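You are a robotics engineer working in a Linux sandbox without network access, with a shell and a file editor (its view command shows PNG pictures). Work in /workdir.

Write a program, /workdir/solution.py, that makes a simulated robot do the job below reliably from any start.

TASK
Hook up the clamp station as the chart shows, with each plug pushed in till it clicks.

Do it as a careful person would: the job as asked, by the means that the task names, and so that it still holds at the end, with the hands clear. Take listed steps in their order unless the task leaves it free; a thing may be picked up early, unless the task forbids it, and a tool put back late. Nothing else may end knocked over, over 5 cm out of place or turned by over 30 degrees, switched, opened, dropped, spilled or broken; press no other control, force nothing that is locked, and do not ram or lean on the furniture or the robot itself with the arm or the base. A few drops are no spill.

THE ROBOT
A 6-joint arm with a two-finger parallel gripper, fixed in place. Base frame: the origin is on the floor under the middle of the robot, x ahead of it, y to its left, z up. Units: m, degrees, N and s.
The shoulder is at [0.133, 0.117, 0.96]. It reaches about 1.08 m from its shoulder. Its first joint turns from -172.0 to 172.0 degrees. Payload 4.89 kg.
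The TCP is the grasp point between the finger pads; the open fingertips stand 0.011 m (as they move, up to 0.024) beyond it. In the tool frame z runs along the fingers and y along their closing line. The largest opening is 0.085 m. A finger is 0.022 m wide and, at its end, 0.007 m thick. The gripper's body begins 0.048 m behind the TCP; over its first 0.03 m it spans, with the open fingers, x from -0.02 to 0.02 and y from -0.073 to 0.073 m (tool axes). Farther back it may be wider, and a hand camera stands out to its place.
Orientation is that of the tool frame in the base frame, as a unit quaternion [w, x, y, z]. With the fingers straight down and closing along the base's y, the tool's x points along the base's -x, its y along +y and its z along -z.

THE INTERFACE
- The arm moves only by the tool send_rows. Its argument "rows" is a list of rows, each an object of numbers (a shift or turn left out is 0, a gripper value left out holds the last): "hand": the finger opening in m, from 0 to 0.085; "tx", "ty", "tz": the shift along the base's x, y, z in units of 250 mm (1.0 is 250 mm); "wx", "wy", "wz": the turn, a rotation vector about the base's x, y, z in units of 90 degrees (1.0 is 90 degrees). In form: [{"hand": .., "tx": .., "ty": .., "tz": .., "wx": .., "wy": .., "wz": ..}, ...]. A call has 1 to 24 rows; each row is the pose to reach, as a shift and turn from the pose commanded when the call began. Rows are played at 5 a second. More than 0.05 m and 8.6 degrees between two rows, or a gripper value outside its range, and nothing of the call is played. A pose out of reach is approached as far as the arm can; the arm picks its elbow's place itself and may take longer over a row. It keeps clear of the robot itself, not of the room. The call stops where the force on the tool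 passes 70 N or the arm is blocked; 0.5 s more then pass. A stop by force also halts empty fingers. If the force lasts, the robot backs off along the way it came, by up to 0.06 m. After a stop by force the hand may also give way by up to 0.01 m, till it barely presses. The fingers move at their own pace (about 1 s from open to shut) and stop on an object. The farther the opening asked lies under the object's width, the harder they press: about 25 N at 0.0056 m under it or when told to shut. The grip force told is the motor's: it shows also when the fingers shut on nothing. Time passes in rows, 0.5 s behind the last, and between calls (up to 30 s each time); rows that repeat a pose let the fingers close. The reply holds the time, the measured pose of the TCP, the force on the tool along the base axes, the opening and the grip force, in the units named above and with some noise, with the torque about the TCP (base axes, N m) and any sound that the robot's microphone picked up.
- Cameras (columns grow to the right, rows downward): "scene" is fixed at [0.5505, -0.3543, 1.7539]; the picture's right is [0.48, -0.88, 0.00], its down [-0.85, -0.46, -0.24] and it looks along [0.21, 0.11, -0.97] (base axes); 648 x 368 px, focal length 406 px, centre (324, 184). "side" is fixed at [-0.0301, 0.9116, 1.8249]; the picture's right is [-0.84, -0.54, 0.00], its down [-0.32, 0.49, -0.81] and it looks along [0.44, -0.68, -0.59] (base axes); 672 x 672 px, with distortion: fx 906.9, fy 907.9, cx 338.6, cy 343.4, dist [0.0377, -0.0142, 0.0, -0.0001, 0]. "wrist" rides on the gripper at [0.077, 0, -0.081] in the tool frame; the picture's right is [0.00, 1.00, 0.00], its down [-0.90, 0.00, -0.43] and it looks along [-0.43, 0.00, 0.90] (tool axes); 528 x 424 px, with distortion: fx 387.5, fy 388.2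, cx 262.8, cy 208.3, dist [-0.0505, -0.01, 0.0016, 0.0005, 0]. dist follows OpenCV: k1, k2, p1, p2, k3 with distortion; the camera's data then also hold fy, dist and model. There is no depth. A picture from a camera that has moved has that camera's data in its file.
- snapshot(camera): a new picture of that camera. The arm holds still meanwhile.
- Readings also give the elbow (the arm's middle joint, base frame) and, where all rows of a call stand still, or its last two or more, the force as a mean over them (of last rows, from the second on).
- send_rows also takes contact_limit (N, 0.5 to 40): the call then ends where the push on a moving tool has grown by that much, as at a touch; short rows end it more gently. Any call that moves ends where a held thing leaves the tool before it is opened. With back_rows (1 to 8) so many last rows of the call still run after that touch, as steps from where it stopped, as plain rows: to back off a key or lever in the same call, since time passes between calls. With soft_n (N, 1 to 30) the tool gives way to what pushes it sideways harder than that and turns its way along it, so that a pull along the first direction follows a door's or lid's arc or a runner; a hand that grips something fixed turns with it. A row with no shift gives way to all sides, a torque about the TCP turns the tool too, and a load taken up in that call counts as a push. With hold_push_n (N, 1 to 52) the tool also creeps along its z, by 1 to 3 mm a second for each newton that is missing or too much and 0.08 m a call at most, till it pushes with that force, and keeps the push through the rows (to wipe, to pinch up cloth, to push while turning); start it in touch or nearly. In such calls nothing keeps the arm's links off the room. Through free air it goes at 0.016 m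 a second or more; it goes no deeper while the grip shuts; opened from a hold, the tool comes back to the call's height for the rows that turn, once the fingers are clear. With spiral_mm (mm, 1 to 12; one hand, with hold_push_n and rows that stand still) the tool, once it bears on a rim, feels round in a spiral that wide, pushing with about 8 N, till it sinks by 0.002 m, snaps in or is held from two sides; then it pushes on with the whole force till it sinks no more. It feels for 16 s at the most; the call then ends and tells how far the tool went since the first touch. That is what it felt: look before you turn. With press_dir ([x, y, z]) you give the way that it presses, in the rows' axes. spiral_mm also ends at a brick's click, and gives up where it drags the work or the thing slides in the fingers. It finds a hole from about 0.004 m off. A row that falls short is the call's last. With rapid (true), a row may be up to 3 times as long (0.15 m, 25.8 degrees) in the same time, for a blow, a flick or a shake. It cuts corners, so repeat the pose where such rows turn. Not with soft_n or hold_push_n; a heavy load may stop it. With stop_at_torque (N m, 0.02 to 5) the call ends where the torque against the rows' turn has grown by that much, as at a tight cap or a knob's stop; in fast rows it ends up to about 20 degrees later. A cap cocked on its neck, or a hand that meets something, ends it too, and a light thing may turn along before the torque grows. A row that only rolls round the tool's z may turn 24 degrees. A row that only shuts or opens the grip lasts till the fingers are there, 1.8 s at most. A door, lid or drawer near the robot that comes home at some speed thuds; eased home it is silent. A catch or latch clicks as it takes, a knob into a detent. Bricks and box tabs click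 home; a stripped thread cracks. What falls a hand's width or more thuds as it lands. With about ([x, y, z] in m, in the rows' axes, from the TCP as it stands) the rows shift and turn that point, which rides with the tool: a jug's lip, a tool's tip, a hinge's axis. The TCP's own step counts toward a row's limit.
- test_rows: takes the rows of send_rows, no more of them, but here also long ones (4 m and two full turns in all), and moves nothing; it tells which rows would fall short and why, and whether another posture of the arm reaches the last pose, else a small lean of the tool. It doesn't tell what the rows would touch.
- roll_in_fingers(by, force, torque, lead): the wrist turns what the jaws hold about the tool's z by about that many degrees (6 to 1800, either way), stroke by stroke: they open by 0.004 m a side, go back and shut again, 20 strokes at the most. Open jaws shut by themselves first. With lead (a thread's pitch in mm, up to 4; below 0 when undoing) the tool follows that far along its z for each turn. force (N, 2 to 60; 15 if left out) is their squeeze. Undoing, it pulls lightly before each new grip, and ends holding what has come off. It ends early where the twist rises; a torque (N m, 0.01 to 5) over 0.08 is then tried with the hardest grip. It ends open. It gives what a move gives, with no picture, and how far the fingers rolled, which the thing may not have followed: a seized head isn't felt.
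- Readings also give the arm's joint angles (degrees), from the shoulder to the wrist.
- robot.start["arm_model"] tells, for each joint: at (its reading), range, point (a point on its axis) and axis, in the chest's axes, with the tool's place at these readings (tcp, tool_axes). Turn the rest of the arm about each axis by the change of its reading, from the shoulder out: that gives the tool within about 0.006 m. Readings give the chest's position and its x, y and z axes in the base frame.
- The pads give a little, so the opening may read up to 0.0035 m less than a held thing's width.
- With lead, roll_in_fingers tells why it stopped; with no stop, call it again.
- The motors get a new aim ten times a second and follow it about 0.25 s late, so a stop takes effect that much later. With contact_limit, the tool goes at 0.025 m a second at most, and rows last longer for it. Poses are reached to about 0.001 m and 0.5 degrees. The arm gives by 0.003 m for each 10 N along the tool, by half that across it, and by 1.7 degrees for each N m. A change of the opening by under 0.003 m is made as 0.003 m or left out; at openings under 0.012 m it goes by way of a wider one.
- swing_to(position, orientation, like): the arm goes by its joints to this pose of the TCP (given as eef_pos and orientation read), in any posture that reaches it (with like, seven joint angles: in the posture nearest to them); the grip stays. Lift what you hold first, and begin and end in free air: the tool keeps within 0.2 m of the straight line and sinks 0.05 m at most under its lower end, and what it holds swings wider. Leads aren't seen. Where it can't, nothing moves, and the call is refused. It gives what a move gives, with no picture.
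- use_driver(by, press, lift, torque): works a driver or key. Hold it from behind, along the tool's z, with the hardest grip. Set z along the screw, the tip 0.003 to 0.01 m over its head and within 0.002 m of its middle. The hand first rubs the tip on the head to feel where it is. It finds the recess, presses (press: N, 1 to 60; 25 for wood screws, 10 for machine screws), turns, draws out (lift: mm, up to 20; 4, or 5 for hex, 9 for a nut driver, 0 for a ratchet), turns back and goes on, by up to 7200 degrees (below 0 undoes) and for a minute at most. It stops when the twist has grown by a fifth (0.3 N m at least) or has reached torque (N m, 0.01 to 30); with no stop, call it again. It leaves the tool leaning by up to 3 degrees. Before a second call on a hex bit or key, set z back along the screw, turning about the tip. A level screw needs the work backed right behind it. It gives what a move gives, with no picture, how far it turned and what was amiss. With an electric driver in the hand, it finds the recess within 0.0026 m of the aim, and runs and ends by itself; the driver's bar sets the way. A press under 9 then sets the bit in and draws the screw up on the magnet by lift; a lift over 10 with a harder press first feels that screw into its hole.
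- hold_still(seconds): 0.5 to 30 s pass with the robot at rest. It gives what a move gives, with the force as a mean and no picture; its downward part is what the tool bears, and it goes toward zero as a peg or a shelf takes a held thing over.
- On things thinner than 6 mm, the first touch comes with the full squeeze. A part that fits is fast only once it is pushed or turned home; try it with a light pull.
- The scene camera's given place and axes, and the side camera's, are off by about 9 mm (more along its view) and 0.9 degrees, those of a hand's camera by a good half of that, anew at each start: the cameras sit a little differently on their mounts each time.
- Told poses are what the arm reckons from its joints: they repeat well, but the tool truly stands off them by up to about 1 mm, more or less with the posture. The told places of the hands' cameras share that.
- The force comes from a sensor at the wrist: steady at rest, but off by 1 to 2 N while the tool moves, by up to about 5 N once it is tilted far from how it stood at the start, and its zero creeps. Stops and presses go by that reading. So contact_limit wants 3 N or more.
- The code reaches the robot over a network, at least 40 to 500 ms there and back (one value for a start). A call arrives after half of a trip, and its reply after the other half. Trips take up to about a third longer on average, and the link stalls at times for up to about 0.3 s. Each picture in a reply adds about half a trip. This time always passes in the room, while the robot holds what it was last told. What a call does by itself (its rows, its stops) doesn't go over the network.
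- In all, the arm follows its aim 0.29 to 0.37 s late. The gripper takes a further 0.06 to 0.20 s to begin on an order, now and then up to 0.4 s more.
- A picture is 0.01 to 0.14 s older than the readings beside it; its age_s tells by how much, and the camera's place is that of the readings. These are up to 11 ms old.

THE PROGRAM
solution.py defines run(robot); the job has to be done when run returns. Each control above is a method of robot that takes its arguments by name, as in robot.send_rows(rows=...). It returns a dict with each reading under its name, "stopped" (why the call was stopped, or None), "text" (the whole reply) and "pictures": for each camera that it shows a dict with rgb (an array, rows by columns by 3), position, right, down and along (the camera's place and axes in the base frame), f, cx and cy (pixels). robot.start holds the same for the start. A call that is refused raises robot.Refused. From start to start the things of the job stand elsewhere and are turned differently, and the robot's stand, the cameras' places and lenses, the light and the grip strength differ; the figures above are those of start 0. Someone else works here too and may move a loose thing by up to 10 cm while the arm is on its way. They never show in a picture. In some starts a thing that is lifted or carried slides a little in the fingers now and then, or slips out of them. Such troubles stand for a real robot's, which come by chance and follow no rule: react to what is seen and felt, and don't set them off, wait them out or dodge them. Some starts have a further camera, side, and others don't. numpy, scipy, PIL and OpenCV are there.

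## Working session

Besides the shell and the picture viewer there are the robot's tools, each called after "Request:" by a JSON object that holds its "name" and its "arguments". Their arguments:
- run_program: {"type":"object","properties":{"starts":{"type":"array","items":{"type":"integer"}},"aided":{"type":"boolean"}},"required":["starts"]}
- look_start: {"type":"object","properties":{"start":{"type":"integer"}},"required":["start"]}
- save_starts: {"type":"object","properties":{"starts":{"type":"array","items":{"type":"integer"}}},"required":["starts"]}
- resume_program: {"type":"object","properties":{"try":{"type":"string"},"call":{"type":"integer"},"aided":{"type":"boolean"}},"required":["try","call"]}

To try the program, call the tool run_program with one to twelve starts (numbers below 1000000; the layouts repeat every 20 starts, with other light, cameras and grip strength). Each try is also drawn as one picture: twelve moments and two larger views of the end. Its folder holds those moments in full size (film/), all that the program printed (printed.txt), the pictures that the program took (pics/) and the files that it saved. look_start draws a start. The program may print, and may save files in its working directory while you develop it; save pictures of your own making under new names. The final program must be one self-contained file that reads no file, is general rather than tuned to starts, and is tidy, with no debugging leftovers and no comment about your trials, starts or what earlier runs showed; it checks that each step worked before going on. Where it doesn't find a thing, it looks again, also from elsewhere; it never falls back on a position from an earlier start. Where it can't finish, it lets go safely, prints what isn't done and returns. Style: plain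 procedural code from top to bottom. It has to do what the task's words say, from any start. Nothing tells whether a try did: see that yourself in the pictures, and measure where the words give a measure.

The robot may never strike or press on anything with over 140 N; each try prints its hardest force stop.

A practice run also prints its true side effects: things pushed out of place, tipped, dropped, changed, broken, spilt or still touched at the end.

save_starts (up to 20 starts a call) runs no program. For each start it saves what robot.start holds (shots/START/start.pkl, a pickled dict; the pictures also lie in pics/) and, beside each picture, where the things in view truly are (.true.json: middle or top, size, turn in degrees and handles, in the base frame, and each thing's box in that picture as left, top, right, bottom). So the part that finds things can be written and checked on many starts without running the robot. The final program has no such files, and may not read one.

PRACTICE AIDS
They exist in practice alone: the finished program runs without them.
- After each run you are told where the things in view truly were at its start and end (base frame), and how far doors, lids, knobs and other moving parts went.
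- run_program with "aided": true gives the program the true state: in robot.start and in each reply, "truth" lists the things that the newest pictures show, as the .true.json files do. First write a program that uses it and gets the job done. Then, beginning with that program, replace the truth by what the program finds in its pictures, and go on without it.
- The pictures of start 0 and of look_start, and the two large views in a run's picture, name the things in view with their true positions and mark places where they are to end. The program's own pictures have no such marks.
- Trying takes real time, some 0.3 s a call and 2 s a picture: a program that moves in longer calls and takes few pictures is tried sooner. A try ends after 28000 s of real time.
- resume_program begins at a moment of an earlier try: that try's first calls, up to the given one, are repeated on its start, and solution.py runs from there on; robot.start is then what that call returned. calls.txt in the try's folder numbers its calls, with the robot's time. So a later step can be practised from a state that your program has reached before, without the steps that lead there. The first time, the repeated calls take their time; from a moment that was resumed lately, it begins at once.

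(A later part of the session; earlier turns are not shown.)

```bash
cd /workdir; grep -hE "slide|push5|SPIRAL|push26|done inhand" runs/011_start0/log.txt | cut -c1-175 | head -50
```

```text
[18|43]   slide 0.0 tilt 0.0 match 0.94 inhand [1.1, -0.2, 1.2, 0.3, -0.1]
[18|45]   push5 short 11.3 off [-0.8 -0.3] F[-0.2, 0.1, -0.3] gap 0.0168 stopped=stopped in row 10: the force on the tool changed by as much 
[18|46]   SPIRAL short -1.6 F[-1.0, 0.4, -0.9] gap 0.0168 heard=snap the too=[0.0151, -0.0009, 0.0013] stopped=stopped in row 10: it sank and bears again, or is held from 
[19|47]   done inhand [2.1, -0.4, 1.7, 0.2, -6.2] [[-28, 216, 7, -17, 0], [-23, 180, 51, 0, 0]]
[26|72]   slide -0.2 tilt 0.0 match 0.89 inhand [1.3, 0.6, 0.7, 1.9, 0.9]
[26|74]   push5 short 11.6 off [0.4 0. ] F[0.4, 1.3, -0.1] gap 0.0168 stopped=stopped in row 10: the force on the tool changed by as much 
[26|75]   SPIRAL short -1.8 F[-0.1, 1.1, -0.8] gap 0.0164 heard=snap the too=[0.0138, -0.001, 0.0005] stopped=stopped in row 10: it sank and bears again, or is held from 
[27|76]   done inhand [2.3, -0.2, -0.0, -0.7, -8.3] [[-23, 352, 51, 0, 0], [-23, 180, 51, -1, 0]]
[35|102]   slide -0.5 tilt 0.0 match 0.91 inhand [0.1, -0.1, 1.3, 0.3, -0.2]
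[35|104]   push5 short 12.3 off [-0.8  0.2] F[-0.1, 0.6, -0.4] gap 0.0168 stopped=stopped in row 8: the force on the tool changed by as much a
[35|105]   SPIRAL short -0.2 F[-1.0, 0.9, -0.7] gap 0.0168 heard=snap the too=[0.0143, -0.0002, 0.0015] stopped=stopped in row 10: it sank and bears again, or is held from 
[36|106]   done inhand [0.6, -0.1, 2.2, -0.1, -5.5] [[-23, 306, 51, 0, 0], [-29, 266, 7, 15, 0]]
[43|130]   slide 0.3 tilt 0.0 match 0.96 inhand [0.8, 0.2, 2.3, -0.8, 0.5]
[43|132]   push5 short 13.3 off [-0.2 -0.3] F[-0.6, 1.2, -0.2] gap 0.0168 stopped=stopped in row 9: the force on the tool changed by as much a
[43|133]   SPIRAL short 2.7 F[-0.7, 1.2, -1.7] gap 0.0164 the too=[0.013, -0.0014, 0.0029] stopped=stopped in row 10: it sank and bears again, or is held from 
[43|134]   push26 short -1.5 off [-1.1  0.4] F[-24.4, 1.4, -0.3] gap 0.0164 heard=snap
[44|135]   done inhand [2.0, -0.2, 1.2, 0.3, -7.0] [[-23, 306, 51, 0, 0], [-23, 226, 51, 0, -1]]
[52|162]   slide -0.2 tilt 0.0 match 0.99 inhand [0.3, 0.3, 1.4, 0.3, 0.8]
[52|164]   push5 short 9.0 off [-0.6 -0.2] F[-0.7, 0.2, 0.1] gap 0.0168 stopped=stopped in row 10: the force on the tool changed by as much 
[52|165]   SPIRAL short 0.1 F[-0.3, 0.5, -0.9] gap 0.0168 heard=snap the too=[0.01, -0.0005, 0.0012] stopped=stopped in row 10: it sank and bears again, or is held from 
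[53|166]   done inhand [0.7, -0.2, 1.6, 0.0, -5.2] [[-23, 133, 51, 0, 0], [-42, 35, 8, -13, 0]]
[60|190]   slide -0.7 tilt 0.0 match 0.87 inhand [0.8, 0.2, 1.9, 1.0, 0.9]
[60|192]   push5 short 11.2 off [0.1 0.2] F[-1.0, 1.0, -0.2] gap 0.0164 stopped=stopped in row 8: the force on the tool changed by as much a
[60|193]   SPIRAL short 1.9 F[-1.6, 1.2, -0.6] gap 0.0164 the too=[0.0108, -0.0011, 0.0044] stopped=stopped in row 10: it sank and bears again, or is held from 
[60|194]   push26 short 1.8 off [-1.2  4.3] F[-2.3, 0.6, 0.6] gap 0.0164 stopped=stopped in row 10: the force on the tool changed by as much 
[61|195]   done inhand [1.0, -0.5, 2.7, 1.1, -0.5] [[-23, 133, 51, 0, 0], [-25, -1, 54, -1, -5]]
[67|215]   push26 short 0.5 off [-1.   0.7] F[-2.1, -2.5, 1.2] gap 0.0164 heard=snap stopped=stopped in row 11: the force on the tool changed by as much 
[68|216]   done inhand [0.3, -0.1, 1.6, -0.4, -0.6] [[-23, 133, 51, 0, 0], [-23, -1, 51, 0, 0]]
[76|243]   slide -1.0 tilt 0.0 match 0.95 inhand [-0.7, -0.3, 0.7, 0.3, -0.3]
[76|245]   push5 short 8.8 off [-0.7  0.1] F[-0.4, 0.2, 0.6] gap 0.0172 stopped=stopped in row 9: the force on the tool changed by as much a
[76|246]   SPIRAL short 0.5 F[-1.2, 0.0, -0.5] gap 0.0168 heard=snap the too=[0.009, -0.0006, 0.0011] stopped=stopped in row 10: it sank and bears again, or is held from 
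[77|247]   done inhand [0.3, -0.3, 2.0, 0.2, -3.6] [[-80, -17, 8, 34, 0], [-23, -121, 51, 0, 0]]
[84|271]   slide 0.3 tilt -1.0 match 0.87 inhand [0.2, -0.4, 1.1, -0.2, 1.0]
[84|273]   push5 short 7.7 off [-0.2 -0. ] F[-4.4, -0.9, 0.5] gap 0.0164
[84|274]   push26 short -1.3 off [-1.  -0.5] F[-28.0, -0.8, 2.7] gap 0.0164 heard=snap
[85|275]   done inhand [2.0, -0.1, 0.4, -0.5, -1.7] [[-23, 45, 51, 0, 0], [-23, -121, 51, 0, 0]]
[99|320]   slide 0.3 tilt 0.0 match 0.98 inhand [1.3, 0.4, 0.8, -0.6, -0.1]
[99|322]   push5 short 9.2 off [-0.4 -0.2] F[-0.1, -0.9, 0.0] gap 0.0168 stopped=stopped in row 10: the force on the tool changed by as much 
[99|323]   SPIRAL short -1.7 F[-1.3, -0.4, -0.5] gap 0.0168 heard=snap the too=[0.011, -0.0002, 0.001] stopped=stopped in row 10: it sank and bears again, or is held from 
[100|324]   done inhand [2.5, -0.5, 1.3, -0.1, -6.7] [[-23, -186, 51, 0, 0], [-54, -271, 8, -17, 0]]
```

```bash
cd /workdir; sed -n 1,200p runs/011_start4/log.txt | grep -vE "plug (red|blue|grey|yellow|green)" | cut -c1-165 | head -70; cat runs/011_start4/calls.txt | head -5;  ls runs/011_start4
```

```text
[10|20] survey 38 0.23 0.7 [ 0.002   0.0009  0.0025  0.0043  0.0044 -0.0014] [ 0.885  -0.274   0.7918 -0.0324]
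[15|30] VALVE B <- red [-152, 196, 9, -22, 0] {'cost': 0.0, 'total': 0.151, 'lean': 15.0, 'ahead': 0.0, 'gap': 0.034, 'side': 1.0}
[16|33]   hover sc 1.00 e 1.00 d [ 0.1  0.2  0.  -0.3  0.1] err [0.3, 1.5, 0.7, -0.4, -0.1]
[16|35]   down [-0.5 -0.1 -0.1] F[0.1, -0.3, -0.1] gap 0.0344
[17|37]   grip F[-0.3, -0.1, 0.1] gap 0.0167 inhand [-0.2, 0.3, 0.7, 0.4, -0.1]
[18|43]   slide 0.0 tilt 0.0 match 0.95 inhand [-0.4, 0.1, 0.5, 0.2, -0.2]
[18|45]   push5 short 10.3 off [-1.  -0.4] F[-0.6, -0.2, -0.5] gap 0.0167 stopped=stopped in row 10: the force on the tool changed by as much 
[18|46]   push26 short -0.0 off [-0.8 -0.7] F[-3.1, -2.1, -1.1] gap 0.0167 heard=snap stopped=stopped in row 19: the force on the tool changed by as much 
[19|47]   done inhand [0.1, 0.2, 0.4, -0.5, -3.2] [[-48, 126, 9, -61, 0], [-23, 180, 51, 0, 2]]
[23|58] DRAG red -> [-50, 265, 9] at [-85, 215, 5] to [-138, 264, 30] turn 55 cost 6.6
[24|62]   down [ 0.6 -0.  -1.3] F[0.3, -0.3, 0.5] gap 0.016
[25|66]   pulled [ 0.2 -0.1  0.3] F[0.6, -0.8, -0.3] gap 0.0055
[29|77] CLAMP SHUT <- red [-28, 275, 8, 13, 0] {'cost': 0.0, 'total': 0.779, 'lean': 15.0, 'ahead': 0.0, 'gap': 0.034, 'side': -0.0}
[30|80]   hover sc 1.00 e 1.00 d [ 0.  -0.   0.  -0.4  0.3] err [0.6, 1.8, 0.2, -0.7, 0.0]
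[30|82]   down [-0.2  0.3  0.2] F[0.1, -0.6, 0.2] gap 0.034
[31|84]   grip F[0.1, -0.3, 0.5] gap 0.0163 inhand [0.4, 0.9, 0.5, 0.0, -0.1]
[32|90]   slide 0.3 tilt 0.0 match 0.88 inhand [1.0, 0.8, 0.1, -0.3, 0.1]
[32|92]   push5 short 11.8 off [-0.9  0. ] F[-0.4, -0.4, -0.4] gap 0.0163 stopped=stopped in row 9: the force on the tool changed by as much a
[32|93]   SPIRAL short -0.3 F[-2.2, -0.1, -0.5] gap 0.0163 heard=snap the too=[0.011, 0.0, 0.002] stopped=stopped in row 10: it sank and bears again, or is held from
[33|94]   done inhand [0.5, -0.1, 0.3, -0.8, -0.8] [[-23, 352, 54, 1, -3], [-23, 180, 52, -1, 1]]
[38|107] CLAMP OPEN <- blue [-36, 425, 9, -16, 0] {'cost': 0.0, 'total': 3.178, 'lean': 15.0, 'ahead': 0.0, 'gap': 0.034, 'side': -1.0}
[39|110]   hover sc 1.00 e 1.00 d [-0.   0.3  0.  -0.2  0.2] err [0.6, 2.1, 0.5, -0.3, 0.3]
[39|112]   down [0.3 0.4 0.2] F[0.2, -0.2, 0.2] gap 0.0344
[40|114]   grip F[0.0, -0.2, 0.3] gap 0.0167 inhand [-0.2, 0.3, -0.2, 0.4, 0.6]
[41|121]   slide -1.0 tilt 0.0 match 0.88 inhand [1.0, -0.0, -0.1, -0.1, 0.6]
[41|123]   push5 short 12.8 off [-0.2  0.6] F[0.2, -0.1, -0.1] gap 0.0167 stopped=stopped in row 9: the force on the tool changed by as much a
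[41|124]   SPIRAL short -0.5 F[-1.1, -0.7, -0.5] gap 0.0167 heard=snap the too=[0.0157, -0.0001, 0.0016] stopped=stopped in row 10: it sank and bears again, or is he
[42|125]   done inhand [0.6, -0.0, 1.9, -0.3, -8.1] [[-23, 306, 52, 0, 0], [-26, 289, 8, 27, 0]]
[46|136] DRAG blue -> [-85, 241, 9] at [-116, 245, 4] to [-189, 242, 30] turn -27 cost 27.3
[47|140]   down [-0.2 -0.2 -1.3] F[0.1, 0.1, 0.3] gap 0.016
[48|144]   pulled [41.1  0.7  0.9] F[4.5, -0.1, 0.1] gap 0.0051 stopped=stopped in row 5: the force on the tool changed by as much a
[52|155] VALVE A <- blue [-47, 233, 8, -13, 0] {'cost': 2.813, 'total': 2.874, 'lean': 10.0, 'ahead': 0.004, 'gap': 0.028, 'side': 0.0}
[53|158]   hover sc 1.00 e 1.00 d [ 0.4 -0.1  0.  -0.3  0.3] err [1.1, 1.3, -0.7, -0.5, 0.4]
[53|160]   down [-0.8  0.   5.2] F[-0.5, 0.1, 1.0] gap 0.0279 stopped=stopped in row 8: the force on the tool changed by as much a
[57|171] DRAG blue -> [-107, 233, 9] at [-91, 245, 8] to [-159, 235, 32] turn 13 cost 26.9
[58|175]   down [-1.3 -0.1  4.1] F[-1.2, -0.6, 2.3] gap 0.0163 stopped=stopped in row 10: the force on the tool changed by as much 
[58|175]   no pinch F[-1.2, -0.6, 2.3] gap 0.0163 stopped=stopped in row 10: the force on the tool changed by as much 
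[62|186] DRAG blue -> [-107, 213, 9] at [-107, 249, 6] to [-175, 215, 32] turn 13 cost 39.7
[63|190]   down [-0.4  0.5  2.1] F[-0.8, -0.1, 1.1] gap 0.016 stopped=stopped in row 10: the force on the tool changed by as much 
[64|193]   pulled [ 0.5 -0.2  0. ] F[1.8, 1.2, 1.4] gap 0.0051
[68|204] VALVE A <- blue [-122, 166, 9, -53, 0] {'cost': 0.0, 'total': 0.607, 'lean': 15.0, 'ahead': 0.0, 'gap': 0.034, 'side': 0.0}
[69|207]   hover sc 1.00 e 1.00 d [ 0.4 -0.1 -0.  -0.1 -0.3] err [0.9, 1.3, -0.4, 0.3, 0.0]
[69|209]   down [-0.1  0.4  0. ] F[-0.1, -0.2, 0.9] gap 0.0336
[70|211]   grip F[-0.1, -0.2, 1.0] gap 0.0163 inhand [-0.1, 0.8, 0.7, 0.2, 0.2]
[71|217]   slide -1.0 tilt 0.0 match 0.89 inhand [-0.9, -0.3, 0.4, -0.0, 0.2]
[71|219]   push5 short 14.0 off [-0.8  1.1] F[-0.4, 0.1, 0.1] gap 0.0163 stopped=stopped in row 8: the force on the tool changed by as much a
[71|220]   SPIRAL short 1.4 F[-1.1, 0.8, -1.1] gap 0.0163 heard=snap the too=[0.0113, 0.0003, 0.0017] stopped=stopped in row 10: it sank and bears again, or is held 
[72|221]   done inhand [-1.4, -0.1, 1.4, 0.6, -1.2] [[-23, 306, 52, -1, 1], [-23, 226, 54, -1, -3]]
[77|234] VALVE COIL <- grey [-94, 124, 9, 19, 0] {'cost': 0.0, 'total': 0.096, 'lean': 15.0, 'ahead': 0.0, 'gap': 0.034, 'side': -1.0}
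[78|237]   hover sc 0.98 e 1.00 d [ 0.2  0.1  0.  -0.   0.6] err [0.2, 1.5, 0.4, -0.3, 0.4]
[78|239]   down [-0.8  0.3  0.1] F[-0.2, -0.2, 0.1] gap 0.0344
[79|241]   grip F[-0.1, 0.1, 0.0] gap 0.0167 inhand [0.5, 0.7, -0.4, 0.5, 0.6]
[80|248]   slide 0.3 tilt 0.0 match 0.95 inhand [1.2, 0.9, -0.3, -0.2, 0.7]
[80|250]   push5 short 7.6 off [-1.1 -0. ] F[-0.4, -0.9, -0.4] gap 0.0167 stopped=stopped in row 9: the force on the tool changed by as much a
[80|251]   push26 short -1.7 off [-1.1 -0. ] F[-22.3, -2.6, 3.1] gap 0.0167 heard=snap
[81|252]   done inhand [2.1, -0.0, -0.2, 0.2, -1.2] [[-23, 133, 52, 0, 0], [-45, 39, 9, -3, 0]]
[85|263] BOX 2 <- grey [-45, 35, 9, -6, 0] {'cost': 0.891, 'total': 1.246, 'lean': 10.0, 'ahead': 0.0, 'gap': 0.034, 'side': 0.0}
[86|266]   hover sc 1.00 e 1.00 d [ 0.3  0.2  0.  -0.2  0.6] err [0.9, 2.1, -0.6, -0.3, 0.4]
[86|268]   down [-0.2  0.  -0.5] F[-0.3, -0.1, -0.4] gap 0.034
[87|270]   grip F[-0.4, -0.1, -0.4] gap 0.0167 inhand [-0.3, 0.2, -0.2, -0.1, 0.5]
[88|277]   slide 0.3 tilt 0.0 match 0.84 inhand [0.6, 0.3, -0.0, 0.3, 0.1]
[88|279]   push5 short 7.9 off [-0.5 -0.1] F[-1.2, -0.5, -0.5] gap 0.0167 stopped=stopped in row 10: the force on the tool changed by as much 
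[88|280]   push26 short -0.3 off [-0.9 -0.4] F[-3.0, -0.3, -0.4] gap 0.0167 heard=snap stopped=stopped in row 16: the force on the tool changed by as much 
[89|281]   done inhand [0.6, 0.1, -0.5, 0.6, -0.5] [[-23, 133, 52, 0, 0], [-23, -1, 52, -1, 0]]
[94|294] SENSOR F1 <- yellow [-101, -56, 12, -66, -9] {'cost': 11.241, 'total': 14.879, 'lean': 30.0, 'ahead': -0.004, 'gap': 0.028, 'side': -1.0}
[95|297]   hover sc 0.96 e 0.96 d [ 0.2  0.4  0.  -0.7  0. ] err [0.8, 2.0, 0.1, 0.7, -0.1]
[95|299]   down [0.2 0.6 1.6] F[-0.2, 1.1, 3.9] gap 0.0279
[96|301]   grip F[0.0, -0.8, 0.7] gap 0.0167 inhand [-1.3, 2.4, 1.3, 0.3, -2.2]
[97|307]   slide -1.2 tilt -1.0 match 0.78 inhand [-2.8, -0.0, 0.8, 0.4, -2.2]
[97|309]   push5 short 11.3 off [-0.4 -0.2] F[-1.0, 0.0, -1.2] gap 0.0167 stopped=stopped in row 8: the force on the tool changed by as much a
1 1.9 s send_rows
2 2.0 s snapshot
3 4.9 s send_rows
4 5.0 s snapshot
5 6.6 s send_rows
calls.txt
film
film.png
log.txt
pics
printed.txt
snaps.pkl
solution.py
```

```bash
cd /workdir; sed -n '/^\[97|309/,$p' runs/011_start4/log.txt | cut -c1-165 | grep -vE "hover|  grip|slide"; cat runs/011_start4/printed.txt | tail -20 | cut -c1-400
```

```text
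[97|309]   push5 short 11.3 off [-0.4 -0.2] F[-1.0, 0.0, -1.2] gap 0.0167 stopped=stopped in row 8: the force on the tool changed by as much a
[97|310]   SPIRAL short 3.0 F[0.0, -0.8, -0.5] gap 0.0167 heard=snap the too=[0.0089, -0.0011, 0.001] stopped=stopped in row 10: it sank and bears again, or is held 
[98|311]   done inhand [-2.8, -0.2, 1.5, -0.8, -6.1] [[-23, -121, 51, 1, 3], [-151, -109, 8, -61, 0]]
[107|332]   plug yellow [-150, -108, 8, -61, 0] sc 0.99 e 0.99 cost 2.4 path 16
[107|332] BOX 1 <- yellow [-150, -108, 8, -61, 0] {'cost': 2.432, 'total': 3.97, 'lean': 15.0, 'ahead': 0.0, 'gap': 0.028, 'side': 0.0}
[108|337]   down [ 0.3 -0.1  0.4] F[-0.4, 0.0, 0.4] gap 0.0283
[110|347]   push5 short 12.2 off [ 0.3 -0.4] F[-0.7, -0.1, -0.5] gap 0.0163 stopped=stopped in row 7: the force on the tool changed by as much a
[110|348]   SPIRAL short 4.0 F[-1.5, -0.6, -0.6] gap 0.0163 the too=[0.0099, -0.0014, 0.0055] stopped=stopped in row 10: it sank and bears again, or is held from 
[110|349]   push26 short 3.8 off [-1.4  4.5] F[-2.8, -0.1, -1.4] gap 0.0163 stopped=stopped in row 10: the force on the tool changed by as much 
[111|350]   done inhand [-0.5, -0.4, 1.7, 1.1, -1.5] [[-23, -121, 51, -1, 2], [-26, 45, 55, -1, -6]]
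[115|361]   plug yellow [-26, 46, 54, 1, -3] sc 0.98 e 0.98 cost 0.0 path 14
[115|361] BOX 1 <- yellow [-26, 46, 54, 1, -3] {'cost': 0.0, 'total': 0.0, 'lean': 15.0, 'ahead': 0.0, 'gap': 0.034, 'side': 0.0}
[116|366]   down [ 0.3 -0.1 -0.4] F[0.3, -0.4, 0.1] gap 0.0344
[117|370]   push26 short -1.0 off [-1.1  0. ] F[-3.7, -0.9, 1.0] gap 0.0163 heard=snap stopped=stopped in row 12: the force on the tool changed by as much 
[118|371]   done inhand [1.3, -0.1, -0.1, -0.3, -0.5] [[-23, -121, 51, -1, 2], [-23, 45, 52, 0, 0]]
[123|384]   plug green [-184, -202, 8, -31, 0] sc 1.00 e 1.00 cost 0.0 path 20
[123|384]   plug green [-147, -141, 8, -33, 0] sc 0.99 e 1.00 cost 0.0 path 20
[123|384] SENSOR K1 <- green [-147, -141, 8, -33, 0] {'cost': 0.0, 'total': 3.439, 'lean': 15.0, 'ahead': 0.0, 'gap': 0.034, 'side': -1.0}
[124|389]   down [ 0.5  0.5 -0.5] F[-0.1, 0.0, 0.7] gap 0.0336
[126|402]   push5 short 8.6 off [-0.5 -0.3] F[-1.2, -2.2, 0.6] gap 0.0173 stopped=stopped in row 9: the force on the tool changed by as much a
[126|403]   SPIRAL short 0.2 F[-2.0, -0.7, -0.5] gap 0.0167 heard=snap the too=[0.0084, -0.0013, 0.001] stopped=stopped in row 10: it sank and bears again, or is hel
[127|404]   done inhand [-0.1, 0.6, -0.4, -0.1, -0.9] [[-23, -187, 53, 1, -2], [-119, -319, 9, -50, 0]]
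[131|415]   plug green [-118, -317, 8, -49, -1] sc 1.00 e 1.00 cost 0.0 path 20
[131|415] BOX 3 <- green [-118, -317, 8, -49, -1] {'cost': 0.0, 'total': 2.709, 'lean': 15.0, 'ahead': 0.0, 'gap': 0.034, 'side': 0.0}
[132|420]   down [ 0.2  0.2 -0.9] F[0.1, -0.6, 0.3] gap 0.0344
[134|431]   push5 short 7.9 off [-1.  -0.3] F[-1.1, -0.2, 0.0] gap 0.0163 stopped=stopped in row 10: the force on the tool changed by as much 
[134|432]   push26 short 0.1 off [-1.4 -0.4] F[-3.3, -0.9, -1.0] gap 0.0163 heard=snap stopped=stopped in row 16: the force on the tool changed by as much 
[135|433]   done inhand [0.2, -0.4, -0.6, -0.1, -0.6] [[-23, -186, 52, -1, -1], [-23, -47, 52, 0, 0]]
[139|444]   seen CLAMP OPEN short -0.2 sc 0.99 e 0.93 [-22, 308, 52, 0, 1] [0.1, 0.9, -0.0, 1.0, -1.0]
[139|444]   seen CLAMP SHUT short 2.5 sc 0.95 e 0.70 [-25, 352, 52, 2, 1] [3.2, 2.2, -0.0, -1.0, -1.0]
[139|444] CHECK failed CLAMP SHUT
[139|444]   seen VALVE B short 13.0 sc 0.33 e 0.00 [-35, 181, 52, 0, 0] [33.1, -29.6, 42.8, 29.0, 0.0]
[139|444] CHECK failed VALVE B
[139|444]   seen VALVE A short -0.0 sc 0.98 e 0.87 [-22, 227, 53, 0, 0] [0.1, 1.0, -0.3, -0.0, 1.0]
[143|452]   seen VALVE COIL short -0.3 sc 0.89 e 0.69 [-22, 134, 52, 0, 0] [0.3, 1.0, -0.2, -0.0, 0.0]
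[143|452]   seen BOX 1 short -0.2 sc 0.95 e 0.99 [-22, 46, 52, 0, 0] [0.3, 1.0, -0.2, -0.0, 0.0]
[143|452]   seen BOX 2 short -0.3 sc 0.94 e 0.69 [-22, 0, 52, 0, 1] [0.3, 1.0, -0.2, -0.0, 0.0]
[147|460]   seen SENSOR F1 short 0.1 sc 0.92 e 0.99 [-23, -119, 51, -2, 2] [0.2, 0.9, 1.0, 1.0, -2.0]
[147|460]   seen BOX 3 short -0.1 sc 0.97 e 0.73 [-22, -46, 52, 0, 0] [0.2, 1.0, -0.2, -0.0, 0.0]
[147|460]   seen SENSOR K1 short -0.1 sc 0.94 e 0.56 [-22, -184, 52, -1, -1] [0.2, 0.9, -0.3, 1.0, 1.0]
[151|468]   plug red [-55, 212, 9, -29, 0] sc 0.98 e 0.87 cost 40.1 path 17
[151|468] DRAG red -> [-85, 92, 9] at [-125, 247, 7] to [-165, 89, 30] turn 29 cost 11.3
[152|472]   down [-0.1 -0.2 -1.4] F[0.1, -0.2, 0.3] gap 0.0163
[153|476]   pulled [ 26.1 102.8   0.6] F[4.0, 3.7, 0.4] gap 0.0051 stopped=stopped in row 8: the force on the tool changed by as much a
[162|497]   plug red [-31, 252, 8, -7, 0] sc 1.00 e 1.00 cost 22.2 path 18
[162|497]   plug red [-25, 352, 51, 1, 1] sc 0.98 e 0.81 cost 0.0 path 19
[162|497] CLAMP SHUT <- red [-25, 352, 51, 1, 1] {'cost': 0.0, 'total': 0.0, 'lean': 15.0, 'ahead': 0.0, 'gap': 0.034, 'side': 0.0}
[163|502]   down [ 0.7 -0.1 -0.5] F[-0.2, 0.1, 0.1] gap 0.0344
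[164|506]   push26 short -1.1 off [-0.7 -0.1] F[-23.8, -6.1, 3.1] gap 0.0163
[165|507]   done inhand [1.2, 0.1, -0.3, 0.6, -0.6] [[-23, 352, 52, -1, 0], [-40, 265, 9, -7, 0]]
[170|520]   plug red [-31, 375, 8, 44, -1] sc 0.91 e 0.79 cost 79.6 path 20
[170|520] DRAG red -> [-91, 265, 9] at [-101, 300, 4] to [-200, 261, 32] turn -45 cost 56.7
[171|524]   down [-0.2 -0.8  7.7] F[0.6, 0.2, 3.3] gap 0.0163 stopped=stopped in row 10: the force on the tool changed by as much 
[171|524]   no pinch F[0.6, 0.2, 3.3] gap 0.0163 stopped=stopped in row 10: the force on the tool changed by as much 
[180|545]   plug red [-40, 392, 9, 52, -1] sc 0.99 e 0.93 cost 33.2 path 19
[180|545] DRAG red -> [-100, 272, 9] at [-86, 329, 6] to [-180, 270, 30] turn -52 cost 53.6
[181|549]   down [ 0.7  0.  -0.2] F[0.4, -0.1, 3.3] gap 0.0163
[182|553]   pulled [0.3 0.1 0.1] F[1.4, 1.1, -0.2] gap 0.0051
[186|564]   plug red [-52, 268, 4, -7, -8] sc 0.90 e 0.57 cost 10.2 path 20
[186|564] VALVE B <- red [-52, 268, 4, -7, -8] {'cost': 10.157, 'total': 11.025, 'lean': 30.0, 'ahead': 0.0, 'gap': 0.028, 'side': 0.0}
[191|578]   plug red [-46, 270, 8, -5, -1] sc 1.00 e 0.95 cost 11.6 path 20
[191|578] VALVE B <- red [-46, 270, 8, -5, -1] {'cost': 11.609, 'total': 12.502, 'lean': 30.0, 'ahead': 0.0, 'gap': 0.028, 'side': 0.0}
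[192|583]   down [-0.6 -0.3  1.4] F[-3.6, 0.2, 1.7] gap 0.0283
[194|593]   push5 short 12.2 off [-0.4  0.3] F[-1.1, 0.9, -0.5] gap 0.0163 stopped=stopped in row 10: the force on the tool changed by as much 
[194|594]   SPIRAL short -1.3 F[-0.2, 0.9, -2.2] gap 0.0163 heard=snap the too=[0.0144, -0.0001, 0.0008] stopped=stopped in row 10: it sank and bears again, or is he
[195|595]   done inhand [1.4, -0.2, 0.2, -0.0, -6.2] [[-23, 351, 52, 1, 0], [-23, 180, 52, 0, 0]]
[199|606]   seen CLAMP OPEN short 2.1 sc 1.00 e 0.94 [-25, 307, 51, 0, 2] [2.1, 1.0, 1.1, -0.0, -2.0]
[199|606] CHECK failed CLAMP OPEN
[199|606]   seen CLAMP SHUT short -0.1 sc 0.96 e 0.67 [-22, 353, 52, 1, 0] [0.2, 2.2, -0.2, -1.0, 0.0]
[199|606]   seen VALVE B short -0.4 sc 0.96 e 0.64 [-22, 181, 52, 0, 1] [0.1, 1.0, -0.2, -0.0, 0.0]
[199|606]   seen VALVE A short 14.0 sc 0.34 e 0.00 [-36, 227, 52, 0, 0] [2.1, -79.0, 1.1, -0.0, -2.0]
[199|606] CHECK failed VALVE A
[203|614]   seen VALVE COIL short -0.2 sc 0.89 e 0.70 [-22, 134, 52, 0, 0] [0.3, 1.0, -0.2, -0.0, 0.0]
[203|614]   seen BOX 1 short -0.1 sc 0.96 e 0.98 [-22, 46, 52, 0, 0] [0.3, 1.0, -0.2, -0.0, 0.0]
[203|614]   seen BOX 2 short -0.3 sc 0.94 e 0.67 [-22, 0, 52, 0, 1] [0.3, 1.0, -0.2, -0.0, 0.0]
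[207|622]   seen SENSOR F1 short -0.1 sc 0.94 e 0.96 [-22, -119, 51, -2, 2] [0.2, 0.9, 1.0, 1.0, -2.0]
[207|622]   seen BOX 3 short -0.3 sc 0.97 e 0.72 [-22, -46, 52, 1, 0] [0.2, 1.0, -0.2, -0.0, 0.0]
[207|622]   seen SENSOR K1 short -0.4 sc 0.94 e 0.53 [-22, -185, 52, -1, -1] [0.2, 0.9, -0.3, 1.0, 1.0]
plugged 8 time 983.0
cpu 36 pics 207
```

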